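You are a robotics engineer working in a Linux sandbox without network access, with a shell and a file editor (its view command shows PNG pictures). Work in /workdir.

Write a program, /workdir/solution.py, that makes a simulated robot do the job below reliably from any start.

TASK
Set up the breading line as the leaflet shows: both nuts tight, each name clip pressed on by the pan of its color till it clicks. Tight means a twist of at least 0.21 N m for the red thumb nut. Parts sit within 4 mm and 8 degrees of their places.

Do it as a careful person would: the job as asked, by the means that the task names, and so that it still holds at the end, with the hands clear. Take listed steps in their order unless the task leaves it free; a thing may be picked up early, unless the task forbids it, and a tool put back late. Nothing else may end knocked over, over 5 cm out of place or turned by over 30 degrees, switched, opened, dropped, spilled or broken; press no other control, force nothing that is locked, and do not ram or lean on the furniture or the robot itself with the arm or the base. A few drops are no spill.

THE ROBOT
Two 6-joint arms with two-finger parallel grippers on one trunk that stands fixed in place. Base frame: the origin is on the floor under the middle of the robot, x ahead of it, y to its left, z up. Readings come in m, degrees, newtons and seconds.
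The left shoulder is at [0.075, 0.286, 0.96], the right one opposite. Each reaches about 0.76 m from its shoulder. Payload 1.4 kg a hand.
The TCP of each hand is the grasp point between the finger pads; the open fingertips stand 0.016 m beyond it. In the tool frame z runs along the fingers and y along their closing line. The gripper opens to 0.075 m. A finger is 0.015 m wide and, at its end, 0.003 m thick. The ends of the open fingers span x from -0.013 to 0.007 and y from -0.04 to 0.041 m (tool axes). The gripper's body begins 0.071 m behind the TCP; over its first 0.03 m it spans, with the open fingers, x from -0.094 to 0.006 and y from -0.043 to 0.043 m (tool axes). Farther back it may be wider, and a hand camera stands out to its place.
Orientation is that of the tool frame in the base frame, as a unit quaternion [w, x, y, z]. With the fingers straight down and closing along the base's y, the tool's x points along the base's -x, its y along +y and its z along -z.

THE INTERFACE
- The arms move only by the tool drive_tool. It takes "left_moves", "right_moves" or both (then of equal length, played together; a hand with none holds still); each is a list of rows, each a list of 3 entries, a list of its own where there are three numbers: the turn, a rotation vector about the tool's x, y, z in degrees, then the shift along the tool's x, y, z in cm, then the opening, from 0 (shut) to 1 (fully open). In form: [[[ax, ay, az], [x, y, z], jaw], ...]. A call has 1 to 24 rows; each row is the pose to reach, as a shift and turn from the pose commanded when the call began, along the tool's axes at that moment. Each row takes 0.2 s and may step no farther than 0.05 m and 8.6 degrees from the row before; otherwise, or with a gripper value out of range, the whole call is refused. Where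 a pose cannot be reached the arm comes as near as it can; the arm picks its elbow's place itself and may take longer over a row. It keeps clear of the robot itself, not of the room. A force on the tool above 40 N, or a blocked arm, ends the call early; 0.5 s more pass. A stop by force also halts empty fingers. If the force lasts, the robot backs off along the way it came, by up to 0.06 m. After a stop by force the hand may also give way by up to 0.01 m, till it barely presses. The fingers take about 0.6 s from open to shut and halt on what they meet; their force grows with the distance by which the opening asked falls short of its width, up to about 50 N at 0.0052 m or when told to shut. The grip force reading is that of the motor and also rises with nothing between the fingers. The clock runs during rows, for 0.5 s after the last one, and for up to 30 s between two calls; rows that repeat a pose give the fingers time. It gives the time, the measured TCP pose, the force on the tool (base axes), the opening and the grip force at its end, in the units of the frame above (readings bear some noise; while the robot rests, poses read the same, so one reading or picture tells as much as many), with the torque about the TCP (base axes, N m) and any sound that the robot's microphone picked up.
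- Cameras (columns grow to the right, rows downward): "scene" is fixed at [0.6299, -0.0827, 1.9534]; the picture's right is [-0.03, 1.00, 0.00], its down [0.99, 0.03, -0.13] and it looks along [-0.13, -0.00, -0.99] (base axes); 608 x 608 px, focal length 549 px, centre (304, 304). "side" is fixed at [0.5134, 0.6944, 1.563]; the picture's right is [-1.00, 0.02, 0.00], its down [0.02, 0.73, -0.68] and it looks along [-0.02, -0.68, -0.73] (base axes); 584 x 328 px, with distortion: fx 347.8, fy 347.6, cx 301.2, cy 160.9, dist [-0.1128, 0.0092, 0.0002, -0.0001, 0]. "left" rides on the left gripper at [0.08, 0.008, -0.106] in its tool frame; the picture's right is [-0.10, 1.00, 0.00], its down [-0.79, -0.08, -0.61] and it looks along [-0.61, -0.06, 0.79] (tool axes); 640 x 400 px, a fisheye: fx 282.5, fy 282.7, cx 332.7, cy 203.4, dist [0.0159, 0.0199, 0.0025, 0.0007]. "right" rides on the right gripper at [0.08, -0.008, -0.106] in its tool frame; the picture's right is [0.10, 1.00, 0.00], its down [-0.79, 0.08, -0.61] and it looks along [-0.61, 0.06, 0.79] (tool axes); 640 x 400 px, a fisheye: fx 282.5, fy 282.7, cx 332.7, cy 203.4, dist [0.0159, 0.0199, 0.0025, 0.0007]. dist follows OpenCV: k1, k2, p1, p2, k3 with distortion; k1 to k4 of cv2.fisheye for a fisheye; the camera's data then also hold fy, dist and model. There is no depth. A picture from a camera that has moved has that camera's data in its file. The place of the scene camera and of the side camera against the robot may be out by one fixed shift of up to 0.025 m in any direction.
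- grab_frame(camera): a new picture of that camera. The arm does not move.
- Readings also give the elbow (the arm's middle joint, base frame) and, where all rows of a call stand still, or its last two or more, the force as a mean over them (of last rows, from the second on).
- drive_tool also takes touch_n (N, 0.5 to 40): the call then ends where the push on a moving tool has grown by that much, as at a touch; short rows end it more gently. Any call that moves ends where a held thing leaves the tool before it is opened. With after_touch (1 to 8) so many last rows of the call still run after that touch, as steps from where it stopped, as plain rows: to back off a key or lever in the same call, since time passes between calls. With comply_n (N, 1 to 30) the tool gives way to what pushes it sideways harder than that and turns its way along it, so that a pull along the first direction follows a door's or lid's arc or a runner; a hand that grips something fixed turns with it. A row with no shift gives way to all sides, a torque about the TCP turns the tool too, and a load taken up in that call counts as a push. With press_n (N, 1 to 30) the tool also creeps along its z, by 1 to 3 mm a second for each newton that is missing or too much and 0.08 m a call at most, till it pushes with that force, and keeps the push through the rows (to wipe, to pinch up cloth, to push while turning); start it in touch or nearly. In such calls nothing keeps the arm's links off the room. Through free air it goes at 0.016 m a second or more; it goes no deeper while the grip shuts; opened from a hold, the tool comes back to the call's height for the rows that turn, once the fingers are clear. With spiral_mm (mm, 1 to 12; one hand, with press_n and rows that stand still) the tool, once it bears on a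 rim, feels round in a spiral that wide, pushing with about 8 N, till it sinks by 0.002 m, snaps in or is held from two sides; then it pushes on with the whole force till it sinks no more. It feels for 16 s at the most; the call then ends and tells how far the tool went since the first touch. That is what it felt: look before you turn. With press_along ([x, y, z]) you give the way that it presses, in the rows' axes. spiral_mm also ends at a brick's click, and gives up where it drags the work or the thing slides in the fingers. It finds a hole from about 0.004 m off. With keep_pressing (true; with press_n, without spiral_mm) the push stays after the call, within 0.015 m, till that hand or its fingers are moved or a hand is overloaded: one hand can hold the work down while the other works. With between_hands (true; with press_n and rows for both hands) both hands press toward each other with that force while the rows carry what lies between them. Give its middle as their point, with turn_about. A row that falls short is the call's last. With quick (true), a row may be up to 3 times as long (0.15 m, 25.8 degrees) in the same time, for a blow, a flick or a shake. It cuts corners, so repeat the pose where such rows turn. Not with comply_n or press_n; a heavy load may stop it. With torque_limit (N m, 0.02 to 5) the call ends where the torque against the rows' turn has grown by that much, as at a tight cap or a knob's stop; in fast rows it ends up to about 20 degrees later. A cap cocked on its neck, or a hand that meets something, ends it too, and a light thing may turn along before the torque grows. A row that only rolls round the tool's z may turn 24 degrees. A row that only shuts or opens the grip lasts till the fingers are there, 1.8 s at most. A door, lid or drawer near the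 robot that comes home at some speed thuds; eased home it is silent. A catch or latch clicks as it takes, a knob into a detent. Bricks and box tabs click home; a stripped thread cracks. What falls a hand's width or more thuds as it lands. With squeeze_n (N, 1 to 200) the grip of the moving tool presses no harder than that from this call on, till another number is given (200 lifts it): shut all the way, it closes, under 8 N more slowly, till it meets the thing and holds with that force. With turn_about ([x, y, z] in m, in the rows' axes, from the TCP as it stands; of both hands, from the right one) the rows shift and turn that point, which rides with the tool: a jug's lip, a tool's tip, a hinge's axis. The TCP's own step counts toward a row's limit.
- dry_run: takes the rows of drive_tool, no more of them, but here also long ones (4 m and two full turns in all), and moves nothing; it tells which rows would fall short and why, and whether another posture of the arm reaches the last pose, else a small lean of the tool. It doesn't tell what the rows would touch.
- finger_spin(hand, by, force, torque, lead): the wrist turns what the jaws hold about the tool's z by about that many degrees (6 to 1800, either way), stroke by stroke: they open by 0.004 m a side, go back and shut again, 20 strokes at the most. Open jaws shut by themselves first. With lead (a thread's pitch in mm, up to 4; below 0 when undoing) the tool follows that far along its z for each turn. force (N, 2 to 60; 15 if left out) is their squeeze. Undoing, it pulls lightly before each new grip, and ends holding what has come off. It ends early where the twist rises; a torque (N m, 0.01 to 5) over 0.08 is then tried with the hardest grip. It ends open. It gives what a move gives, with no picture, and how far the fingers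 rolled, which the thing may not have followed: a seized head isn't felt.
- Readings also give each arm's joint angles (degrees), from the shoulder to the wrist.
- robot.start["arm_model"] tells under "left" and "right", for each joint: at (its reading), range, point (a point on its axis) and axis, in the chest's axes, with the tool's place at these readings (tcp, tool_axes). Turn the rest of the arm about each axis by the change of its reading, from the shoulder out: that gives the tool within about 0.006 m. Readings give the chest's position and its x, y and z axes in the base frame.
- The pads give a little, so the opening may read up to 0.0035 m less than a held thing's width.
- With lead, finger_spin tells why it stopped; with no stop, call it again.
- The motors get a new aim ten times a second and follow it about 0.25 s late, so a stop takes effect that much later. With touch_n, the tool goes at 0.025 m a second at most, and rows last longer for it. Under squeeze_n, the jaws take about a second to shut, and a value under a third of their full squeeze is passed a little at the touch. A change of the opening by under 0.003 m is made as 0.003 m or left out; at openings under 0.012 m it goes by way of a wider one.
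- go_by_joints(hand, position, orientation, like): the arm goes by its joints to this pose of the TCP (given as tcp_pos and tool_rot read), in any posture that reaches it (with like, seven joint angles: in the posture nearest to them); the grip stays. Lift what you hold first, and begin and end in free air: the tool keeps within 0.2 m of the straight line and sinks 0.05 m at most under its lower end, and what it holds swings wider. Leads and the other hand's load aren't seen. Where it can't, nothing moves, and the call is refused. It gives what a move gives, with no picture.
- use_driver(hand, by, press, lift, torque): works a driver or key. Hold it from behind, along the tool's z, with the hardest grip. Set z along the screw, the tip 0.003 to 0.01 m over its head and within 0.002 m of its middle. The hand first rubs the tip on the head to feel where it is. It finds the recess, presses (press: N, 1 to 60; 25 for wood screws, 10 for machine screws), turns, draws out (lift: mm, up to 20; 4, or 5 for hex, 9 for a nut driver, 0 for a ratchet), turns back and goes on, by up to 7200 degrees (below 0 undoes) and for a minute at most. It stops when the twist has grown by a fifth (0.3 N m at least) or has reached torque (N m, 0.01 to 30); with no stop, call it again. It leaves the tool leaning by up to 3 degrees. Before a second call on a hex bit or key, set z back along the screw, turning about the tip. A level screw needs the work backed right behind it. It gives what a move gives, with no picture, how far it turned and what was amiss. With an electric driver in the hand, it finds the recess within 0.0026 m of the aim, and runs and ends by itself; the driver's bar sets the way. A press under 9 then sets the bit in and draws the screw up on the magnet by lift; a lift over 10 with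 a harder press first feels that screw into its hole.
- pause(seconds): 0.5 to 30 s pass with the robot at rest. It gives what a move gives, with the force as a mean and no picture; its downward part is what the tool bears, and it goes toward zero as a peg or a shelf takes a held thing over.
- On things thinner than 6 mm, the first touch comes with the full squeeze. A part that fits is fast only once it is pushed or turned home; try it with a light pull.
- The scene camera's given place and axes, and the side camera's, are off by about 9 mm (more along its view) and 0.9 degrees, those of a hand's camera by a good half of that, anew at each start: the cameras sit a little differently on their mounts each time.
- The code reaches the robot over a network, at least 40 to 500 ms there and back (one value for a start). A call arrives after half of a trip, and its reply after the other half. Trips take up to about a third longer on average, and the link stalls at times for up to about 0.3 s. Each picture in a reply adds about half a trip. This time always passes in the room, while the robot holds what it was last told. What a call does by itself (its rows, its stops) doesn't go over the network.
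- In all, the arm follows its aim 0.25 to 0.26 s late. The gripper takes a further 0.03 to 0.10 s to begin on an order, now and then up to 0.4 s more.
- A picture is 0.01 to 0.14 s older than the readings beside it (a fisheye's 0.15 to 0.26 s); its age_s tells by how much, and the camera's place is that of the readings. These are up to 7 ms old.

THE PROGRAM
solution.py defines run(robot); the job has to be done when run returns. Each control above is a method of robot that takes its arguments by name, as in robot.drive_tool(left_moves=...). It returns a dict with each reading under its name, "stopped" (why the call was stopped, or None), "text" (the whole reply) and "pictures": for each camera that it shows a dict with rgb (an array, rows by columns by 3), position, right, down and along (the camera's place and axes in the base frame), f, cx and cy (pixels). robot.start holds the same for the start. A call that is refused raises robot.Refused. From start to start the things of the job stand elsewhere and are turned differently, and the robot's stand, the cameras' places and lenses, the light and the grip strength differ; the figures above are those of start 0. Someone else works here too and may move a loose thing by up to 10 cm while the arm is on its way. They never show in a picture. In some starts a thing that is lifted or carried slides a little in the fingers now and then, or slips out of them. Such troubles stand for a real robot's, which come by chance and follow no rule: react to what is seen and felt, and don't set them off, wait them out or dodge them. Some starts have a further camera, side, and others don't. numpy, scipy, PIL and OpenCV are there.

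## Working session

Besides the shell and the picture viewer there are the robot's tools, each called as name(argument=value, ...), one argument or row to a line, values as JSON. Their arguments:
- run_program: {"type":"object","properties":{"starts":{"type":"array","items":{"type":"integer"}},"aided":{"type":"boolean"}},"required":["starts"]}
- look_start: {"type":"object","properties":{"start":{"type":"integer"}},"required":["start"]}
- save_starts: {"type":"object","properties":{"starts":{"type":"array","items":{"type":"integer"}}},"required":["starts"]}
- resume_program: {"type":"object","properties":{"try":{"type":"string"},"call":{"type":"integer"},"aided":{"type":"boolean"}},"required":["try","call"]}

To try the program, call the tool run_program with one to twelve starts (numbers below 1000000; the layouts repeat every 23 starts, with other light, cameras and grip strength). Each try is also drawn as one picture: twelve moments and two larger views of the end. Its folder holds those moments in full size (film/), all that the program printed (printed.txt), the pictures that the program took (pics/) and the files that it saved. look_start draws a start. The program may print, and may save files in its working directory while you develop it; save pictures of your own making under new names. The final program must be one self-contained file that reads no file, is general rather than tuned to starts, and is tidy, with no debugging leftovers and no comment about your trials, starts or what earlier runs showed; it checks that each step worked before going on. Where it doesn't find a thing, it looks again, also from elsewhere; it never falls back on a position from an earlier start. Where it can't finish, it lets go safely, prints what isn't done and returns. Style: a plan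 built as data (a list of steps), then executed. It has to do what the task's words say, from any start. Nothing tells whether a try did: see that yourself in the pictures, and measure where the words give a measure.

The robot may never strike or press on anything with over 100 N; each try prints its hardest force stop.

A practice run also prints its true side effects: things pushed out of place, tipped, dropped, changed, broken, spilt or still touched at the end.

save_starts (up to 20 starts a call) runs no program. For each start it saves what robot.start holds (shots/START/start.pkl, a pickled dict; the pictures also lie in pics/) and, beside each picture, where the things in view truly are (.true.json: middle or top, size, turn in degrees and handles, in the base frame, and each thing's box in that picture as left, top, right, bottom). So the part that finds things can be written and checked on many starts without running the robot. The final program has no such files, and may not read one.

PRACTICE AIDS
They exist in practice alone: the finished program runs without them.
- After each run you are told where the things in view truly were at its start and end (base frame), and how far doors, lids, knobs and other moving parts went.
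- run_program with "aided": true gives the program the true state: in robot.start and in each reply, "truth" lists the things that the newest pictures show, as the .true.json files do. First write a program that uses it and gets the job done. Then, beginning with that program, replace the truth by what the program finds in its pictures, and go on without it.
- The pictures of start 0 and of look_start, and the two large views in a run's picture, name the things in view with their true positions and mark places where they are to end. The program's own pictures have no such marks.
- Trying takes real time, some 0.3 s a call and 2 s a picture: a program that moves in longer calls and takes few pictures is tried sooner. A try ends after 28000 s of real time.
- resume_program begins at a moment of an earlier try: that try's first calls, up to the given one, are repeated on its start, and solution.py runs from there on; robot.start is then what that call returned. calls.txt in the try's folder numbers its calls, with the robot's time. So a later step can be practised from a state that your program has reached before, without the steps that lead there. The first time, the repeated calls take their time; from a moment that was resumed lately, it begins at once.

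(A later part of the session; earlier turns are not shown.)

```bash
cd /workdir && cat src/h_find.py src/i_world.py src/j_terrain.py
```

```text
# ---------------------------------------------------------------- finding parts anywhere on the table

CELL = 0.003
GROUND = np.stack(np.meshgrid(np.arange(0.17, 0.95, CELL), np.arange(-0.8, 0.8, CELL), indexing="ij"), -1)


def outside(kind, points):
    """How far points, given in a part's own x and y, lie outside its outline."""
    if kind.period == 0:
        return length(points) - kind.outline[0, 1]
    return np.maximum(kind.outline[:, 0] - points, points - kind.outline[:, 1]).max(-1)


def likeness(tints, colour):
    """From 0 to 1, how well tints agree with a colour."""
    brightness, chroma, wanted = tints[..., 0], tints[..., 1:], np.array(colour[1:])
    if length(wanted) < 0.1:
        return np.clip(brightness / (0.6 * colour[0]) - 0.3, 0, 1) * np.exp(-(length(chroma - wanted) / 0.16) ** 2)
    along = chroma @ unit(wanted)
    across = length(chroma - along[..., None] * unit(wanted))
    return np.clip(1.6 * along / length(wanted) - 0.2, 0, 1) * np.exp(-(across / (0.3 * along.clip(0.2))) ** 2)


def correlate(image, pattern):
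    return cv2.filter2D(image.astype(np.float32), -1, pattern.astype(np.float32), borderType=cv2.BORDER_CONSTANT)


class Chart:
    """A picture redrawn as seen from above, to search for parts by their colour and outline."""

    def __init__(self, view, camera):
        self.view, self.camera = view, camera
        colours, shown = self.layer(TABLE)
        middle = shown & (np.abs(GROUND[..., 0] - 0.58) < 0.2) & (np.abs(GROUND[..., 1]) < 0.6)
        self.table = np.median(colours[middle], 0)

    def layer(self, height):
        return self.view.from_above(self.camera, np.dstack([GROUND, np.full(GROUND.shape[:2], height)]))

    def tints(self, height):
        colours, shown = self.layer(height)
        red, green, blue = np.moveaxis(np.log((colours.clip(0) + 4) / (self.table + 4)), -1, 0)
        return np.dstack([(red + green + blue) / 3, red - green, green - blue]) * shown[..., None]

    def covered(self, shape, at, height):
        """Which cells of the layer at this height a part covers in the picture."""
        eye, points = self.camera[:3, 3], apply(at, shape.points)
        spots = eye[:2] + (points[:, :2] - eye[:2]) * ((eye[2] - height) / (eye[2] - points[:, 2:]))
        cells = ((spots - GROUND[0, 0]) / CELL).round().astype(np.int32)[:, ::-1]
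        return cv2.fillConvexPoly(np.zeros(GROUND.shape[:2], np.uint8), cv2.convexHull(cells), 1) > 0

    def colour_scores(self, kind, colour, height, others):
        """Yaws, and for each of them and each cell how well the colours there suit a part's outline."""
        tints = self.tints(height)
        free = ~np.any([self.covered(*other, height) for other in others] + [tints[..., 0] == 0], 0)
        inner = likeness(tints, colour) * free
        strange = (1 - np.exp(-(length(tints * (0.3, 1, 1)) / 0.15) ** 2)) * free
        bands = [(inner, -1, 0, 1), (np.maximum(inner, 0.5 * strange), 0.003, 0.014, -1)]
        if kind is CUP:
            glint = tints[..., 0] * free
            bands = [(glint, -0.004, 0.001, 2), (glint, -0.012, -0.005, -1), (glint, 0.003, 0.008, -1),
                     (strange, -1, 0.02, -1)]
        half = int(length(np.abs(kind.outline).max(1)) / CELL) + 8
        cells = np.stack(np.mgrid[-half:half + 1, -half:half + 1], -1) * CELL
        yaws = np.arange(0, max(kind.period, 1), 6 if half > 45 else 12)
        scores = np.zeros((len(yaws), *inner.shape), np.float32)
        for score, yaw in zip(scores, yaws):
            beyond = outside(kind, cells @ rot_z(yaw)[:2, :2])
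            for image, low, high, weight in bands:
                band = (beyond > low) & (beyond <= high)
                score += correlate(image, band * (weight / band.sum()))
        return yaws, scores

    def edge_scores(self, shape, height):
        """Yaws, and for each of them and each cell how well the edges there suit those of the frame's deck.
        Directions are squared as complex numbers, so that an edge counts whichever side of it is brighter."""
        slope = np.dstack(np.gradient(self.tints(height)[..., 0])) @ (1, 1j)
        edges = gaussian_filter(slope ** 2 / (np.abs(slope) ** 2 + 0.03 ** 2), 1)
        top = np.abs(shape.points[:, 2] - DECK * MM) < 1e-4
        yaws, half = np.arange(0, 360, 2), int(length(shape.points).max() / CELL) + 1
        scores = np.zeros((len(yaws), *edges.shape), np.float32)
        for score, yaw in zip(scores, yaws):
            points, steps = (values[top] @ rot_z(yaw)[:2].T for values in (shape.points, shape.steps))
            pattern = np.zeros((2 * half + 1,) * 2, complex)
            np.add.at(pattern, tuple((points / CELL + half).round().astype(int).T), -(unit(steps) @ (1, 1j)) ** 2)
            score += (correlate(edges.real, pattern.real) + correlate(edges.imag, pattern.imag)) / top.sum()
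        return yaws, scores

    def candidates(self, kind, colour, floor, others, count=4):
        """Likely poses of a part that stands at this height, the best first, each with its score."""
        height = floor + kind.face_height
        yaws, scores = (self.edge_scores(kind.shape, height) if kind is FRAME
                        else self.colour_scores(kind, colour, height, others))
        best, found = scores.max(0), []
        for _ in range(count):
            cell = np.unravel_index(best.argmax(), best.shape)
            found.append((flat_pose(*GROUND[cell], yaws[scores[:, cell[0], cell[1]].argmax()], floor), best[cell]))
            best[length(GROUND - GROUND[cell]) < 0.03] = -9
        return found

    def find(self, kind, colour, others, floor=TABLE, camera_doubt=np.zeros(6)):
        """The best fit of a part among its candidates: its pose, a mark of up to 1, and the camera's pose."""
        results, found = [], self.candidates(kind, colour, floor, others)
        for at, score in found:
            if score < found[0][1] - 0.3:
                break
            for start in [at, kind.turned_round(at)][:1 + (kind.period == 360)]:
                body = Body("part", kind.shape, start, spread(5, 0.3, 0.2, 5 * (kind.period > 0)))
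                fit = Fit(self.view, self.camera, np.diag(camera_doubt ** 2), [body]).solve(NEAR)
                results.append((body.pose, 0.7 * body.agreement + 0.3 * score, fit.camera))
        return max(results, key=lambda result: result[1])

    def find_leaflet(self, frame):
        """The leaflet, which stands somewhere behind the frame, by its outline."""
        x, y = apply(frame, (*FRAME.outline.mean(1), 0))[:2]
        starts = itertools.product((0.19, 0.25), (-0.12, 0, 0.12), (-102, -90, -78))
        sheets = [Body("leaflet", LEAFLET, flat_pose(x + ahead, y + aside, yaw), spread(25, 1, 0.7, 4))
                  for ahead, aside, yaw in starts]
        return max(sheets, key=lambda sheet: Fit(self.view, self.camera, np.zeros((6, 6)), [sheet]).solve(NEAR).score)


# ---------------------------------------------------------------- what is where

SURVEYED = spread(3, 0.3, 0.2, 2)
RESTING = spread(0.25, 0.05, 0.03, 0.12)
SLIPPING = spread(0.1, 0.4, 0.3, 0.2)
SEEN, WELL_SEEN, IN_VIEW = 0.3, 0.55, 12


class Part(Body):
    def __init__(self, name, kind, colour):
        super().__init__(name, kind.shape, None, SURVEYED)
        self.kind, self.colour = kind, colour
        self.holder = self.in_hand = self.seat = self.taken_from = None
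        self.moves, self.tight, self.stalls, self.twists, self.slips = 0, False, 0, [], []
        self.mishaps = {hand: np.zeros(len(kind.grasps)) for hand in SIDE}
        if kind is not FRAME:
            self.cov[6:, 6:] = np.diag((0.5 * MM / np.abs(kind.shape.bounds).max(0)) ** 2)

    def loosen(self, slide, pivot):
        """Sets the doubt about a held part to how far it may have slid and pivoted between the pads."""
        tool = self.pose @ inverse(self.in_hand)
        lever = self.pose[:3, 3] - (tool @ inverse(PINCH))[:3, 3]
        axes, wobble = tool[:3, :3].T, self.kind.wobble
        ways = np.block([[axes, 0 * axes], [np.cross(axes, lever), axes]])
        ways *= np.r_[np.array([slide, 0.4, slide]) * MM, np.array([wobble, pivot, wobble]) * DEG][:, None]
        self.doubt(ways.T @ ways)

    def refitted(self, fit, start):
        """A copy of the part, searched for by itself in the picture of a fit, far around a pose."""
        trial = copy.copy(self)
        trial.pose, trial.cov, trial.carrier = start, self.cov.copy(), None
        if self.holder:
            trial.loosen(4, 8)
        else:
            trial.doubt(spread(6, 3, 3, 6) if self.seat else spread(8, 0.3, 0.2, 8))
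        others = [body for body in fit.bodies if body is not self]
        Fit(fit.view, fit.camera, np.zeros((6, 6)), [trial], others).solve(NEAR)
        return trial

    def adopt(self, trial):
        vars(self).update(vars(trial), carrier=self.carrier)

    @property
    def missing(self):
        """Whether the last picture had the part's place in view, and did not show it there."""
        return self.seen > IN_VIEW and self.agreement < SEEN

    def confirm(self, in_view=False):
        if self.missing or in_view and self.seen <= IN_VIEW:
            raise Trouble(f"the {self.name} is not where it was expected")


class World:
    """The parts' poses, kept up to date from the scene camera and the hands' cameras."""

    def __init__(self, robot):
        self.robot = robot
        self.parts = {name: Part(name, kind, colour) for name, kind, colour in PARTS}
        self.frame = self.parts["frame"]
        self.scene_camera = self.leaflet = self.table = None
        self.troubled = False
        self.arms = [Arm(robot, hand) for hand in SIDE]

    def seated(self):
        return [part for part in self.parts.values() if part.seat]

    def loose(self):
        """The parts that stand on the table, but for the frame."""
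        return [part for part in self.parts.values() if not part.carrier and part is not self.frame]

    def things(self, without=None):
        things = [(part.shape, part.pose) for part in self.parts.values() if part is not without and not part.holder]
        return things + [(LEAFLET, self.leaflet @ pose((0, -0.04, 0)))]

    def terrain(self, without=None):
        return Terrain(self.things(without))

    def floor_room(self, poses, part, frames=()):
        """How far a part at each of the poses would be from other things, and from the frame at further poses."""
        free = np.ones(TERRAIN_SIZE, np.uint8)
        for shape, at in self.things(without=part) + [(FRAME.shape, at) for at in frames]:
            paint(free, apply(at, shape.points), 0)
        cells = cells_of(placed(poses, part.kind.footprint))
        return cv2.distanceTransform(free, cv2.DIST_L2, 3)[cells[..., 0], cells[..., 1]].min(-1) * MM

    def overhang(self, poses, part):
        """How far a part at each of the poses would stand out beyond where the table is known to be."""
        points = placed(poses, part.kind.footprint)[..., :2]
        return np.maximum(self.table[0] - points, points - self.table[1]).max((-1, -2))

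    def outline_table(self):
        """The table is known to lie under the parts and between them."""
        points = np.vstack([apply(part.pose, part.kind.footprint) for part in self.parts.values()])
        self.table = np.array([points.min(0), points.max(0)])[:, :2]

    def move_frame(self, to):
        shift = to @ inverse(self.frame.pose)
        for part in self.parts.values():
            if part is self.frame or part.carrier == "frame":
                part.pose = shift @ part.pose

    def scene_view(self):
        return View(self.robot.grab_frame(camera="scene")["pictures"]["scene"])

    def survey(self):
        """Finds all parts in the scene camera's picture, and by their sizes that camera's height."""
        view = self.scene_view()
        self.frame.pose, _, camera = Chart(view, view.stated).find(FRAME, STEEL, [], TABLE, spread(0, 20, 0, 0))
        chart = Chart(view, camera)
        self.leaflet = chart.find_leaflet(self.frame.pose).pose
        self.find_loose(chart)
        for part in self.parts.values():
            part.doubt(spread(8, 0.2, 0.1, 2))
        fit = Fit(view, camera, np.diag(spread(0, 6, 0.4, 0) ** 2), list(self.parts.values())).solve()
        self.scene_camera = fit.camera
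        for part in self.parts.values():
            part.doubt(SURVEYED)
        self.frame.doubt(RESTING)
        self.outline_table()

    def find_loose(self, chart):
        others = [(LEAFLET, self.leaflet)] + [(part.shape, part.pose) for part in self.parts.values() if part not in self.loose()]
        for part in self.loose():
            found, part.mark, _ = chart.find(part.kind, part.colour, others)
            if part.kind is GUARD and part.pose is not None and found[:3, 0] @ part.pose[:3, 0] < 0:
                found = GUARD.turned_round(found)
            if part.pose is None or part.mark > 0.35 and not part.kind.alike(found, part.pose):
                part.pose = found
            part.doubt(SURVEYED)
            others.append((part.shape, part.pose))

    def survey_again(self):
        """Finds the frame and the loose parts anew, since any of them may have been moved."""
        view = self.scene_view()
        chart = Chart(view, self.scene_camera)
        frame, *riders = (Body(part.name, part.shape, part.pose, RESTING, part.carrier)
                          for part in self.parts.values() if part not in self.loose())
        frame.doubt(spread(8, 0.2, 0.1, 4))
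        Fit(view, self.scene_camera, np.zeros((6, 6)), [frame, *riders]).solve(NEAR)
        self.move_frame(frame.pose if frame.agreement > SEEN else chart.find(FRAME, STEEL, [])[0])
        self.frame.doubt(SURVEYED)
        for part in self.parts.values():
            if part.carrier and not part.seat:
                part.doubt(spread(10, 0.3, 0.2, 5))
        self.find_loose(chart)

    def look(self, arm, target=None):
        """Updates the arm's true pose and the parts' from a picture of the hand's camera.
        With a target the fit searches widely, and for that part once more if it is not well seen."""
        view = arm.picture()
        mask_gripper(view, arm.mount, arm.opening)
        camera, cov, _ = arm.camera_belief()
        bodies = [part for part in self.parts.values() if part.holder in (None, arm)]
        for part in bodies:
            part.cov[:6, :6] += np.diag((SLIPPING if part.holder else RESTING) ** 2)
            if part.holder:
                part.move_to(camera @ inverse(arm.mount) @ part.in_hand)
        fit = Fit(view, camera, cov, bodies)
        fit.state[:6] = gap(arm.tool @ arm.mount, camera)
        fit.solve(NEAR_AND_FAR if target else ())
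        arm.learn_camera(fit.camera, fit.cov[:6, :6])
        if target and target is not self.frame and target.agreement < WELL_SEEN:
            trial = target.refitted(fit, target.pose)
            if trial.agreement > target.agreement + 0.08 and trial.seen > 0.6 * target.seen:
                target.adopt(trial)
        if arm.load:
            arm.load.in_hand = inverse(arm.tool) @ arm.load.pose
        return fit


# ---------------------------------------------------------------- keeping the hand clear

MARGINS = (1, 2, 3, 5, 7, 10, 14, 20)
TERRAIN_ORIGIN, TERRAIN_SIZE = np.array([-0.1, -0.95]), (1200, 1900)


def cells_of(points):
    cells = ((points[..., :2] - TERRAIN_ORIGIN) / MM + 0.5).astype(np.int32)
    return cells.clip(0, np.subtract(TERRAIN_SIZE, 1))


def paint(image, points, value):
    """Fills the convex hull of points on a map with cells of 1 mm."""
    return cv2.fillConvexPoly(image, cv2.convexHull(cells_of(points)[:, ::-1].astype(np.int32)), value)


def placed(poses, points):
    """The points at each of the poses."""
    return points @ np.swapaxes(poses[..., :3, :3], -1, -2) + poses[..., None, :3, 3]


class Terrain:
    """The height of what stands on the table, grown sideways by each of the margins."""

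    def __init__(self, things):
        tops = []
        for shape, at in things:
            solids = [list(itertools.product(*box)) for box in np.stack([shape.low, shape.high], -1)]
            solids += [np.vstack([ring(x, y, z, radius) for z in ends]) for x, y, radius, *ends in shape.posts]
            tops += [apply(at, corners) for corners in solids]
        heights = np.full(TERRAIN_SIZE, TABLE, np.float32)
        for corners in sorted(tops, key=lambda corners: corners[:, 2].max()):
            paint(heights, corners, float(corners[:, 2].max()))
        self.layers = []
        for step in np.diff((0, *MARGINS)):
            heights = cv2.dilate(heights, cv2.getStructuringElement(cv2.MORPH_ELLIPSE, (2 * step + 1,) * 2))
            self.layers.append(heights)
        self.layers = np.array(self.layers)

    def headroom(self, poses, cloud, extra=0):
        """For each pose, how high a cloud stays over the terrain, with its margins so many levels wider."""
        points, levels = placed(poses, cloud[0]), cloud[1]
        cells = cells_of(points)
        ground = self.layers[np.minimum(levels + extra, len(MARGINS) - 1), cells[..., 0], cells[..., 1]]
        return (points[..., 2] - ground - levels * MM).min(-1)


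SIGHT_LINE = np.linspace((0.018, 0, -0.017), (0.068, 0, -0.089), 25), np.zeros(25, int)


@functools.cache
def hand_cloud(opening_mm):
    """Points on the gripper and its camera, with the level of margin that each needs."""
    pieces = [*gripper_pieces(opening_mm * MM), *(np.array(list(itertools.product(*box))) * MM for box in CAMERA)]
    points = np.vstack([fill(corners, count) for corners, count in zip(pieces, (6, 4, 4, 3) * 2 + (7, 4, 3, 4))])
    points = points[np.unique((points / 0.003).round(), axis=0, return_index=True)[1]]
    return points, np.digitize(-points[:, 2], np.array([0, 15, 35, 55]) * MM)
```

```bash
cd /workdir && cat src/k_choose.py
```

```text
# ---------------------------------------------------------------- choosing arms, grasps and places

FINGER_ROOM, RELEASE_ROOM = 0.012, 0.007
HANDLING_COST, TOWING_COST, MISHAP_COST = 4, 2, 3
# Where a part can stand on the frame's deck for a while: x, y, yaw and a cost.
DECK_SPOTS = {GUARD: [(x, y * step, yaw, abs(y)) for x, step in ((-143, 35), (-52.5, 60), (52.5, 60), (175, 60))
                      for y in (-1, 0, 1) for yaw in (-90, 90)],
              NUT: [(x, -94, 0, 2) for x in (-52.5, 52.5)]}
STROKE_HEADINGS, STROKE_PITCHES = np.arange(-270, 270, 6), (0, 15, 28, 35, 41, 46, 50)
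STROKE_HEIGHT, STROKE_OPENING, LONGEST_STROKE = 0.0155, 0.037, 90
STROKES = np.array([[hand_pose(EZ * STROKE_HEIGHT, heading, pitch) for heading in STROKE_HEADINGS]
                    for pitch in STROKE_PITCHES])
FRICTION_RADIUS = 0.19
# The robot's own body ends at this x and z; balls about the hand keep clear of it.
BODY_EDGE = np.array([0.166, 0.851])
HAND_BALLS = np.array([[-0.044, 0, -0.055, 0.065], [-0.044, 0, -0.122, 0.052], [0.08, 0, -0.106, 0.015]])

Way = collections.namedtuple("Way", "cost arm grasp twist spot")
Tow = collections.namedtuple("Tow", "arm grasp shift frames blockers")


def reach_cost(arm, tools):
    """How awkward it is for the arm to come down to each of the poses; infinite where it cannot."""
    balls = placed(tools, HAND_BALLS[:, :3])[..., ::2]
    apart = (length(np.maximum(balls - BODY_EDGE, 0)) - HAND_BALLS[:, 3]).min(-1)
    cost = np.where(apart > 0.018, np.exp(3 - apart / 0.01), np.inf)
    for height in (0, 0.04):
        joints, spare = arm.joints_for(tools + np.outer((0, 0, height, 0), (0, 0, 0, 1)))
        room = np.minimum(joints - JOINT_RANGE[:, 0], JOINT_RANGE[:, 1] - joints).min(-1)
        room = np.minimum(room, joints[..., 1] + 30)
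        cost = cost + np.where((spare > 0.004) & (room > 5), np.exp(1 - spare / 0.012) + np.exp(1 - room / 8), np.inf)
    return cost


def clearance_cost(terrain, tools, openings):
    """How tight it is around the gripper and its camera's view at each of the poses; infinite where it would touch."""
    openings = np.broadcast_to(np.minimum(openings, FULL_OPENING) / MM, tools.shape[:-2]).round().ravel()
    flat, cost = tools.reshape(-1, 4, 4), np.full(len(openings), np.inf)
    for opening, first in itertools.product(set(openings), range(0, len(flat), 1000)):
        clear = first + np.flatnonzero(openings[first:first + 1000] == opening)
        for extra, price in enumerate((3, 1.2, 0.4, 0)):
            clear = clear[terrain.headroom(flat[clear], hand_cloud(opening), extra) > 0.5 * MM]
            cost[clear] = price
    return (cost + 3 * (terrain.headroom(flat, SIGHT_LINE) < 0)).reshape(tools.shape[:-2])


def tool_costs(arms, terrain, tools, openings, wanted=True):
    """For each arm, the cost of having its hand at each of the poses."""
    costs = np.where(wanted, [reach_cost(arm, tools) for arm in arms], np.inf)
    usable = np.isfinite(costs).any(0)
    costs[:, usable] += clearance_cost(terrain, tools[usable], np.broadcast_to(openings, usable.shape)[usable])
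    return costs


def finger_room(twist):
    return FINGER_ROOM + np.abs(twist) * 0.6 * MM


def terrain_later(world, part, frame):
    """The terrain by the time of a part's turn, with the frame at this pose and the seats before it taken."""
    earlier = itertools.takewhile(lambda seat: part.name not in seat.names, SEATS)
    things = [(seat.kind.shape, frame @ seat.pose) for seat in earlier] + [(FRAME.shape, frame)]
    return Terrain(things + [(other.shape, other.pose) for other in world.loose() if other is not part])


def pick_costs(world, part, terrain=None):
    """The cost of taking a part from where it is, by arm, grasp and twist."""
    kind, twists = part.kind, np.array(TWISTS)
    tools = part.pose @ kind.approaches
    turned = tools @ inverse(kind.grasps)[:, None]
    free = world.floor_room(turned, part) > 0
    free &= (kind.period > 0) & (part.carrier is None)
    openings = kind.widths[:, None] + finger_room(twists)
    costs = tool_costs(world.arms, terrain or world.terrain(), tools, openings, free | (twists == 0))
    mishaps = np.array([part.mishaps[arm.hand] for arm in world.arms])
    return costs + (kind.costs + MISHAP_COST * mishaps)[..., None] + np.abs(twists) / 6


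def seat_costs(world, seat, frame, also=()):
    """The cost of letting a part go at a seat, by arm and grasp, were the frame at this pose and more seats taken."""
    kind, shift = seat.kind, frame @ inverse(world.frame.pose)
    terrain = Terrain([(other.shape, shift @ other.pose) for other in [world.frame] + world.seated()]
                      + [(other.kind.shape, frame @ other.pose) for other in also])
    costs = tool_costs(world.arms, terrain, frame @ seat.goals[:, None] @ kind.grasps, kind.widths + seat.room)
    return kind.any_turn((costs + seat.prices[:, None]).min(1)) + seat.steepness


def free_spots(world, part, tow):
    """Poses where a part could stand for a while: as they are now, as they are after a tow, and their costs."""
    places = np.vstack(GROUND[::6, ::6])
    spots = np.array([flat_pose(0, 0, yaw) for yaw in range(0, part.kind.period or 1, 30)])[:, None].repeat(len(places), 1)
    spots[..., :2, 3] = places
    room = world.floor_room(spots, part, tow.frames if tow else ())
    free = (room > 0.008) & (world.overhang(spots, part) < 0)
    now = later = spots[free]
    costs = 2.5 * np.exp(-room[free] / 0.02)
    terrain, sole = world.terrain(part), (part.kind.footprint + 0.012 * EZ, np.full(len(part.kind.footprint), 4))
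    towing_hand = apply(FRAME.grasps[tow.grasp] if tow else pose(EZ), hand_cloud(60)[0])
    for x, y, yaw, cost in DECK_SPOTS.get(part.kind, ()):
        at = flat_pose(x * MM, y * MM, yaw, DECK * MM)
        clear = part.shape.distance(apply(inverse(at), towing_hand)).min() > 0.02
        if clear and (part.kind is GUARD or not tow) and terrain.headroom(world.frame.pose @ at, sole) > 0:
            later = np.vstack([later, [(tow.frames[-1] if tow else world.frame.pose) @ at]])
            now, costs = np.vstack([now, [world.frame.pose @ at]]), np.r_[costs, cost]
    return now, later, costs + 2 * length(now[:, :2, 3] - part.pose[:2, 3]) + HANDLING_COST


def best_way(world, costs, spot=None):
    arm, grasp, twist = np.unravel_index(costs.argmin(), costs.shape)
    return Way(costs.min(), world.arms[arm], grasp, twist, spot)


def way_by_spot(world, part, picks, seats, tow=None):
    """The best way to a spot from which the part can go on to its seat, after the tow if there is one."""
    kind, openings = part.kind, part.kind.widths + FINGER_ROOM
    now, later, costs = free_spots(world, part, tow)
    terrains = world.terrain(part), terrain_later(world, part, tow.frames[-1]) if tow else world.terrain(part)

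    def totals(down, up):
        up = up + kind.costs
        onward = np.minimum((up + seats[:, None]).min((0, 2)), up.min((0, 2)) + 5 * HANDLING_COST)
        return kind.any_turn(down), onward + (kind.any_turn(down) + picks.min(-1)[:, None]).min((0, 2))

    best = Way(np.inf, None, 0, 0, None)
    if len(now):
        reaches = [np.array([reach_cost(arm, at[:, None] @ kind.grasps) for arm in world.arms]) for at in (now, later)]
        bounds = costs + totals(*reaches)[1]
        for batch in np.array_split(bounds.argsort(), len(now) // 30 + 1)[:12]:
            if bounds[batch[0]] >= best.cost:
                break
            down, total = totals(*[tool_costs(world.arms, terrain, at[batch, None] @ kind.grasps, openings)
                                   for terrain, at in zip(terrains, (now, later))])
            k = (total + costs[batch]).argmin()
            way = best_way(world, picks + down[:, k, :, None], now[batch[k]])._replace(cost=total[k] + costs[batch[k]])
            best = min(best, way, key=lambda way: way.cost)
    return best


def way_to_seat(world, part, seat):
    """The best way for a part toward its seat: straight there, or to a spot where it is taken anew."""
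    picks, seats = pick_costs(world, part), seat_costs(world, seat, world.frame.pose)
    ways = [best_way(world, picks + seats[..., None])]
    if np.isfinite(picks.min()) and ways[0].cost > picks.min() + seats.min() + HANDLING_COST + 2:
        ways.append(way_by_spot(world, part, picks + part.moves ** 2, seats))
    return min(ways, key=lambda way: way.cost)


def hindrance(world, seat, empty):
    """How much harder the other empty seats get to reach once this one is taken."""
    costs = [[min(seat_costs(world, other, world.frame.pose, also).min(), 30) for also in ([seat], [])]
             for other in empty if other is not seat]
    return sum(after - before for after, before in costs)


def stroke_costs(costs):
    """From the costs along STROKE_HEADINGS, those of strokes by their first heading and their span."""
    costs, spans = np.minimum(costs, 1e4), np.arange(3, LONGEST_STROKE // 6 + 1)
    sums, first = np.cumsum(costs, -1), np.arange(1, len(STROKE_HEADINGS) - spans[-1])[:, None]
    means = (sums[..., first + spans] - sums[..., first - 1]) / (spans + 1)
    ends = costs[..., first] + costs[..., first + spans]
    steepness = (np.maximum(np.array(STROKE_PITCHES) - 32, 0) / 6) ** 2
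    return means + 0.3 * ends + 55 / spans + steepness[:, None, None], first[:, 0], spans


@functools.cache
def seat_tools():
    """For each seat, the hand's poses there in the frame's axes, with their costs among the parts before it."""
    frame, found = flat_pose(0.5, 0, 0), []
    things = [(FRAME.shape, frame)]
    for seat in SEATS:
        terrain, kind = Terrain(things), seat.kind
        tools = seat.goals[:, None] @ kind.grasps
        costs = clearance_cost(terrain, frame @ tools, kind.widths + seat.room) + seat.prices[:, None]
        costs += kind.costs + seat.steepness
        found.append((tools[costs < costs.min() + 16], costs[costs < costs.min() + 16]))
        if kind is NUT:
            tools = seat.pose @ STROKES
            found.append((tools, clearance_cost(terrain, frame @ tools, STROKE_OPENING)))
        things.append((kind.shape, frame @ seat.pose))
    return found


def working_costs(world, frames):
    """How awkward all the seats are to reach with the frame at each of these poses."""
    total = 0
    for tools, costs in seat_tools():
        clear = np.isfinite(costs)
        reach = np.full((len(world.arms), len(frames), *costs.shape), np.inf)
        reach[:, :, clear] = [reach_cost(arm, frames[:, None] @ tools[clear]) + costs[clear] for arm in world.arms]
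        if costs.ndim > 1:
            reach = stroke_costs(reach)[0]
        total = total + np.minimum(np.moveaxis(reach, 1, 0).reshape(len(frames), -1).min(1), 40)
    return total


def towed(frame, point, shift):
    """The frame's poses while a point of it is drawn along a straight way; it swings in behind that point."""
    frames, count = [], max(1, round(float(length(shift)) / 0.015))
    for _ in range(count):
        lever = frame[:3, :3] @ (point - (*FRAME.outline.mean(1), 0))
        swing = np.cross(lever, shift / count)[2] / (FRICTION_RADIUS ** 2 + length(lever[:2]) ** 2)
        frame = nudge(frame @ pose(point), np.r_[shift / count, 0, 0, swing]) @ pose(-point)
        frames.append(frame)
    return np.array(frames)


def tows_from(world, grips, point, longest, fixed):
    """The tows that the best of some grips at one point of the frame allow, each with its cost."""
    frame, loose = world.frame.pose, world.loose()
    own = np.flatnonzero(np.isfinite(grips).any(0))
    for reach, angle in itertools.product(np.arange(0.03, longest, 0.02), range(130, 231, 10)):
        shift = rot_z(angle) @ EX * reach
        costs = grips[:, own] + [reach_cost(arm, pose(shift) @ frame @ FRAME.grasps[own]) for arm in world.arms]
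        arm, grasp = np.unravel_index(costs.argmin(), costs.shape)
        frames = towed(frame, point, shift)
        overhang = world.overhang(frames[-1], world.frame)
        if costs.min() < 12 and overhang < 0.03:
            gaps = np.array([outside(FRAME, placed(inverse(frames) @ part.pose, part.kind.footprint)[..., :2]).min()
                             for part in loose])
            blockers = [part for part, room in zip(loose, gaps) if room < 0.004 + 0.04 * reach]
            cost = TOWING_COST + 0.5 * costs.min() + 10 * reach + np.exp(-gaps.clip(0) / 0.012).sum()
            cost += max(overhang - 0.012, 0) / 0.01
            cost += sum(HANDLING_COST * (0.3 + part.moves + part.kind.face_height / 0.05) for part in blockers)
            cost += sum(1000 for part in blockers if part in fixed)
            yield cost, Tow(world.arms[arm], own[grasp], shift, frames, blockers)


def hemmed_in(world, frame):
    """The loose parts that would get much harder to take with the frame at this pose."""
    return [part for part in world.loose()
            if outside(FRAME, apply(inverse(frame) @ part.pose, part.kind.footprint)[:, :2]).min() < 0.07
            and pick_costs(world, part, terrain_later(world, part, frame)).min() > pick_costs(world, part).min() + 6]


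def choose_tow(world, fixed):
    """How best to draw the frame to where all its seats are in reach, if at all. Parts in fixed stay.
    A frame that can be held in few places is first drawn only a little nearer."""
    grips = tool_costs(world.arms, world.terrain(), world.frame.pose @ FRAME.grasps, FRAME.widths + FINGER_ROOM)
    grips = np.where(grips + FRAME.costs < 12, grips + FRAME.costs, np.inf)
    points = (FRAME.grasps @ inverse(PINCH))[:, :3, 3].round(4)
    usable = np.unique(points[np.isfinite(grips).any(0)], axis=0)
    options = [option for point in usable for option in
               tows_from(world, np.where((points == point).all(1), grips, np.inf), point, 0.26 if len(usable) > 6 else 0.1, fixed)]
    poses = [world.frame.pose] + [tow.frames[-1] for _, tow in options]
    keys = np.round([[at[0, 3] / 0.015, at[1, 3] / 0.04, yaw_of(at) / 6] for at in poses])
    _, first, same = np.unique(keys, axis=0, return_index=True, return_inverse=True)
    totals = 2 * working_costs(world, np.array(poses)[first])[same.ravel()] + ([0] + [cost for cost, _ in options])
    if totals.argmin() == 0:
        return None
    tow = options[totals.argmin() - 1][1]
    tow.blockers.extend(part for part in hemmed_in(world, tow.frames[-1]) if part not in tow.blockers + fixed)
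    tow.blockers.sort(key=lambda part: part.kind is GUARD)
    return tow
```

```bash
cd /workdir && cat src/l_handle.py
```

```text
# ---------------------------------------------------------------- carrying parts

ROUGH, HOVER = spread(3, 3, 3, 3), 0.004
OFFSETS = np.vstack(np.mgrid[-10:10.1:0.5, -10:10.1:0.5].T) * MM


def cloud_of(arm):
    """The cloud of the hand with what it holds."""
    points, levels = hand_cloud(round(max(arm.opening, arm.jaw) / MM))
    if arm.load:
        held = apply(arm.load.in_hand, arm.load.shape.points[::2])
        points, levels = np.vstack([points, held]), np.r_[levels, np.zeros(len(held), int)]
    return points, levels


def height_to_clear(world, arm, tool, extra=5):
    """How far the hand has to be over a pose to be clear of everything there."""
    return max(0.0, -world.terrain().headroom(tool, cloud_of(arm), extra))


def rise(world, arm, more=0.005):
    """Lifts the hand gently out of what stands around it."""
    arm.line(raised(arm.tool, height_to_clear(world, arm, arm.tool) + more), STEADY)


def travel(world, arm, goal):
    """Goes to a true pose by the lowest way that is clear."""
    terrain, cloud, start = world.terrain(), cloud_of(arm), arm.tool
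    for level in min(start[2, 3], goal[2, 3]) + np.arange(0, 0.25, 0.015):
        up, down = (arm.straight(end, raised(end, max(level - end[2, 3], 0))) for end in (start, goal))
        across = np.linspace(up[-1], down[-1], int(np.abs(up[-1] - down[-1]).max() / 1.5) + 2)
        if terrain.headroom(np.array([arm.tool_at(joints) for joints in across]), cloud, 4).min() > 0.012:
            break
    arm.follow(np.vstack([up[1:], down[::-1]]), BRISK)


def park(world, arms):
    for arm in arms:
        if np.abs(arm.joints - PARKED).max() > 10:
            travel(world, arm, arm.tool_at(PARKED))


def hover_over(world, arm, part, grasp, opening):
    """Brings the open fingers to just over a part, guided by the hand's camera."""
    park(world, [other for other in world.arms if other is not arm])
    arm.jaw = min(opening, FULL_OPENING)
    height = height_to_clear(world, arm, part.pose @ grasp)
    travel(world, arm, raised(part.pose @ grasp, height + 0.022))
    world.look(arm, part)
    part.confirm(in_view=True)
    arm.settle(raised(part.pose @ grasp, height + 0.006), SNUG * 1.5)
    world.look(arm)
    part.confirm()
    arm.settle(raised(part.pose @ grasp, height + 0.006), SNUG * (2, 2, 3, 2, 2, 2))


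def reach_for(world, arm, part, grasp, opening):
    """Brings the open fingers round a part."""
    hover_over(world, arm, part, grasp, opening)
    arm.settle(part.pose @ grasp, SNUG * 1.5)
    world.look(arm)
    part.confirm()
    arm.settle(part.pose @ grasp, SNUG * 1.2)
    if arm.tool[2, 3] > (part.pose @ grasp)[2, 3] + 0.005:
        raise Trouble(f"the fingers do not get round the {part.name}")


def shut_on(arm, part, width, squeeze=None):
    """Shuts the fingers, and makes sure that they hold something of the right width."""
    arm.grip(0, squeeze_n=squeeze or part.kind.squeeze)
    if not max(width - 0.005, 0.001) < arm.opening < width + 0.004:
        raise Trouble(f"the fingers did not close on the {part.name}")


def pick(world, part, way):
    kind, arm = part.kind, way.arm
    reach_for(world, arm, part, kind.approaches[way.grasp, way.twist], kind.widths[way.grasp] + finger_room(TWISTS[way.twist]))
    shut_on(arm, part, kind.widths[way.grasp])
    arm.load, arm.empty_bias = part, arm.bias
    part.holder, part.carrier, part.seat = arm, "camera", None
    # Shut fingers centre the part and square it up; along the pads it stays as it was seen.
    off = gap(inverse(part.pose @ kind.approaches[way.grasp, way.twist]) @ arm.tool, np.eye(4))
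    part.in_hand = inverse(kind.grasps[way.grasp] @ nudge(np.eye(4), off * (1, 0, 1, 0, 1, 0)))
    part.pose = arm.tool @ part.in_hand
    part.loosen(2 if way.twist else 0.6, 2)
    arm.settle(raised(arm.tool, 0.015), ROUGH * 1.5, tries=3)
    world.look(arm, part)
    part.confirm()


def best_goal(world, arm, goals, prices, room):
    """Of some poses for the part in hand, in any of its turns, the one that suits the arm best."""
    part = arm.load
    goals = goals[:, None] @ part.kind.turns
    tools, terrain = goals @ inverse(part.in_hand), world.terrain()
    costs = np.minimum(reach_cost(arm, tools), 100) + prices[:, None]
    costs += np.minimum(clearance_cost(terrain, tools, arm.opening + room), 8)
    costs -= np.minimum(terrain.headroom(tools, hand_cloud(round((arm.opening + room) / MM))), 0) / MM
    best = np.unravel_index(costs.argmin(), costs.shape)
    if costs[best] > 50:
        raise Trouble(f"the {part.name} cannot be put down the way it is held")
    return goals[best]


def carry_over(world, arm, goal):
    """Brings the part in hand to safely over a pose, and looks."""
    part, tool = arm.load, goal @ inverse(arm.load.in_hand)
    travel(world, arm, raised(tool, max(HOVER, height_to_clear(world, arm, tool)) + 0.015))
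    part.cov[:6, :6] += np.diag((3 * SLIPPING) ** 2)
    world.look(arm, part)


def close_in(world, arm, goal, tolerance):
    """Brings the part in hand to where a short dip ends at goal(), a pose that follows from what each picture shows."""
    def tool(over):
        return pose(arm.slope() * over) @ goal() @ inverse(arm.load.in_hand)

    for over in (2 * HOVER, HOVER, HOVER, HOVER):
        arm.settle(tool(over), tolerance * (1.5 if over > HOVER else 1), tries=4)
        world.look(arm)
        if length(arm.scale(tolerance * (1, 1, 2, 1, 1, 1)) @ gap(tool(HOVER), arm.tool)) < 1.2:
            break


def let_go(world, arm, room, resting):
    """Opens the fingers, lifts them clear, and looks for the part near where it should come to rest."""
    part = arm.load
    arm.relax()
    arm.grip(max(arm.opening + room + 0.002, 0.013))
    arm.load, arm.bias, part.holder, part.pose = None, arm.empty_bias, None, resting
    part.carrier = "frame" if resting[2, 3] > TABLE + 0.003 else None
    part.doubt(part.seat.settling if part.seat else SURVEYED)
    rise(world, arm, 0.01)
    world.look(arm, part)


def set_down(world, arm, spots, prices):
    """Stands the part in hand on the table or the frame's deck, at the best of some spots."""
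    part, spot = arm.load, best_goal(world, arm, spots, prices, RELEASE_ROOM)
    carry_over(world, arm, raised(spot, 0.003))
    close_in(world, arm, lambda: raised(spot, 0.003), ROUGH)
    arm.bear(arm.straight(arm.tool, spot @ inverse(part.in_hand))[1:])
    at = arm.tool @ part.in_hand
    let_go(world, arm, RELEASE_ROOM, flat_pose(*at[:2, 3], yaw_of(at), spot[2, 3]))
    part.confirm()


def misfit(world, part, seat):
    """How far a part is from its seat: a shift and a turn in the frame's axes."""
    at = inverse(world.frame.pose) @ (part.holder.tool @ part.in_hand if part.holder else part.pose)
    miss = min((gap(at, seat.pose @ way) for way in part.kind.turns), key=lambda miss: length(miss[3:]))
    return miss * (1, 1, 1, 1, 1, part.kind.period > 0)


def held_fast(world, arm, seat):
    """Whether the part in hand stays on its seat when it is pushed to either side."""
    joints, places = arm.joints, []
    for side in (-1, 1):
        arm.lean(joints, 3.5 * side * arm.tool[:3, 1] - 2.5 * EZ, 4)
        world.look(arm)
        places.append(misfit(world, arm.load, seat)[:2])
    arm.lean(joints, -2.5 * EZ, 3)
    return length(places[1] - places[0]) < 3 * MM and length(places[0]) < 7 * MM


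def lower_onto(arm, tool, rim, snug):
    """Lets the hand down past a rim at some height over a pose, and on to that pose.
    Into a snug seat it goes under a light push, for as long as it sinks."""
    arm.dip(arm.tool[2, 3] - tool[2, 3] - rim + 0.005)
    before = np.inf
    while snug and 0.5 * MM < (height := arm.tool[2, 3] - tool[2, 3]) < before - 0.7 * MM:
        arm.dip(0.002, push=1.5)
        before = height
    if not snug:
        arm.bear(arm.straight(arm.tool, tool)[1:])


def next_offset(world, arm, seat, misses):
    """Where the part in hand most likely seems to be when it truly is over its seat, given the offsets and heights
    at which it has met the rim. Pictures tell least about its distance, and that shows in the rim's height."""
    sight = unit(arm.load.pose[:3, 3] - (arm.tool @ arm.mount)[:3, 3]) @ world.frame.pose[:3, :3]
    cov = np.outer(sight, sight) * (3 * MM) ** 2 + np.diag(seat.doubt ** 2)
    errors = np.c_[OFFSETS, np.full(len(OFFSETS), misses[-1][2] - seat.entry - 0.7 * MM)]
    chances = 1 / (4 + (errors @ inverse(cov) * errors).sum(1)) ** 3
    for miss in misses:
        chances *= 1 - 0.85 * np.exp(-(length(OFFSETS - miss[:2]) / seat.play) ** 2)
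    return OFFSETS[chances.argmax()]


def clicked(arm):
    """Whether a catch was heard to take, and not to let go again since."""
    return max(arm.heard.rfind("snap"), arm.heard.rfind("click")) > arm.heard.rfind("pop")


def press_home(arm):
    """Pushes the clip in hand down ever harder. Tells whether it has clicked."""
    joints = arm.joints
    for push in (6, 10, 14, 18, 22, 26, 29, 32):
        arm.lean(joints, -push * EZ, 5)
        if home := clicked(arm):
            break
    arm.lean(joints, -2 * EZ, 9)
    return home


def centre(world, arm, goal):
    """Corrects the sideways drift of a part that has been lowered into a seat with play, just over goal()."""
    for _ in range(3):
        miss = gap(goal(), arm.tool @ arm.load.in_hand)
        if length(miss[:2]) < 1.3 * MM and miss[2] > -0.004:
            break
        arm.settle(raised(goal(), 0.001) @ inverse(arm.load.in_hand), spread(1, 3, 3, 2), tries=4)
        world.look(arm)


def insert(world, arm, seat):
    """Puts the part in hand on its seat and lets it go. Where it meets the rim, it is lifted and tried a little aside."""
    part, frame = arm.load, world.frame
    local = inverse(frame.pose) @ best_goal(world, arm, frame.pose @ seat.goals, seat.prices, seat.room)
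    release, rim, offset, misses = (local - seat.pose)[2, 3], seat.entry, np.zeros(2), []

    def goal(height):
        return frame.pose @ pose((*offset, height - release)) @ local

    carry_over(world, arm, goal(rim))
    for _ in range(9):
        part.confirm()
        close_in(world, arm, lambda: goal(rim), seat.tolerance)
        part.confirm()
        frame.confirm()
        arm.heard = ""
        lower_onto(arm, goal(release) @ inverse(part.in_hand), rim - release, seat.snug)
        world.look(arm)
        miss = misfit(world, part, seat)[:3]
        sunk = miss[2] < (release + 0.005 if seat.entry - release > 0.008 else rim - 1.7 * MM) and length(miss[:2]) < 0.008
        if sunk and (part.kind is not NUT or held_fast(world, arm, seat)) and (part.kind is not CLIP or press_home(arm)):
            if not seat.snug:
                offset = np.zeros(2)
                centre(world, arm, lambda: goal(release))
            turned = min(part.kind.turns, key=lambda way: length(gap(local, seat.pose @ way)[3:]))
            part.seat = seat
            return let_go(world, arm, seat.room, raised(frame.pose @ seat.pose @ turned, seat.thread))
        misses.append((*offset, miss[2]))
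        rim = np.clip(np.max(misses, 0)[2], seat.entry - 0.001, seat.entry + 0.005)
        offset = next_offset(world, arm, seat, misses)
        arm.relax()
        arm.line(raised(arm.tool, max(rim + 0.005 - miss[2], 0.005)))
    raise Trouble(f"the {part.name} does not go onto its seat")


# ---------------------------------------------------------------- the frame and the nuts

THREAD_PITCH, TIGHT_TWIST = 1.2 * MM, 0.22


def tow_frame(world, tow):
    """Pinches a web of the frame's deck and draws the frame along, with no more force than it takes."""
    arm, frame = tow.arm, world.frame
    reach_for(world, arm, frame, FRAME.grasps[tow.grasp], FRAME.widths[tow.grasp] + FINGER_ROOM)
    shut_on(arm, frame, FRAME.widths[tow.grasp])
    start, held = arm.tool, inverse(frame.pose) @ arm.tool
    point = (held @ inverse(PINCH))[:3, 3]
    way, total = unit(tow.shift), length(tow.shift)
    first, pull, trim, done = frame.pose, 8.0, np.zeros(6), 0.0
    while done < total - 0.004 and pull < 34:
        here, aim = (arm.joints_for(towed(first, point, way * far)[-1] @ held)[0] for far in (done, min(done + 0.012, total)))
        trim += 0.6 * (here - arm.joints)
        arm.lean(aim + trim, pull * way, 4)
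        moved = (arm.tool @ inverse(PINCH) - start @ inverse(PINCH))[:3, 3] @ way - done
        done += moved
        pull += np.clip((0.009 - moved) / 0.005, -2, 1.5)
        world.move_frame(towed(first, point, way * done)[-1])
    arm.relax(9)
    arm.grip(FRAME.widths[tow.grasp] + FINGER_ROOM)
    for part in world.parts.values():
        if part is frame or part.carrier:
            part.doubt(spread(5, 0.2, 0.1, 4) if part is frame else SURVEYED)
    rise(world, arm, 0.04)
    world.look(arm, frame)
    frame.confirm()


def screw_down(world, nut):
    """Gives a nut some strokes down its stud. At the bottom the grip hardens till it meets enough twist."""
    tools = world.frame.pose @ nut.seat.pose @ STROKES
    costs, firsts, spans = stroke_costs(tool_costs(world.arms, world.terrain(nut), tools, STROKE_OPENING))
    for hand, pitch in nut.slips:
        costs[hand, pitch] += MISHAP_COST
    if costs.min() > 100 or len(nut.twists) > 150:
        raise Trouble(f"the {nut.name} cannot be turned tight")
    hand, pitch, first, span = np.unravel_index(costs.argmin(), costs.shape)
    arm, stroke = world.arms[hand], STROKES[pitch, firsts[first]:firsts[first] + spans[span] + 1][::-1]

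    def set_height(height):
        nut.pose = raised(world.frame.pose @ nut.seat.pose, np.clip(height, 0, nut.seat.thread))
        nut.doubt(spread(0.3, 0.7, 0.2, 0))
        return misfit(world, nut, nut.seat)[2]

    set_height(misfit(world, nut, nut.seat)[2])
    nut.slips.append((hand, pitch))
    back = stroke[len(stroke) // 2::-1]
    reach_for(world, arm, nut, back[0], STROKE_OPENING)
    height = set_height(misfit(world, nut, nut.seat)[2])
    for _ in range(16):
        if nut.stalls and len(stroke) > 9:
            stroke, back = stroke[1:-1], back[:-1]
        arm.follow(arm.joints_for(nut.pose @ back)[0][1:], STEADY)
        shut_on(arm, nut, NUT.widths[0], min(25 + 8 * nut.stalls, 200))
        arm.bear(arm.joints_for(nut.pose @ stroke)[0][1:], -EZ * (height > 0.0055), STEADY)
        nut.twists.append(arm.reply[arm.hand + "_torque"][2])
        arm.jaw = STROKE_OPENING
        arm.relax()
        if height < 2.5 * MM:
            twists = np.array(nut.twists[-2:]) - np.median(nut.twists[:12])
            nut.stalls += twists[-1] > TIGHT_TWIST / 2
            nut.tight = twists.min() > (2 if nut.stalls < 6 else 1) * TIGHT_TWIST
        if nut.tight:
            break
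        height, back = set_height(height - THREAD_PITCH * spans[span] * 6 / 360), stroke[::-1]
    nut.slips.pop()
    nut.doubt(spread(0.3, 1, 0.2, 0))
    rise(world, arm)
    world.look(arm, nut)
```

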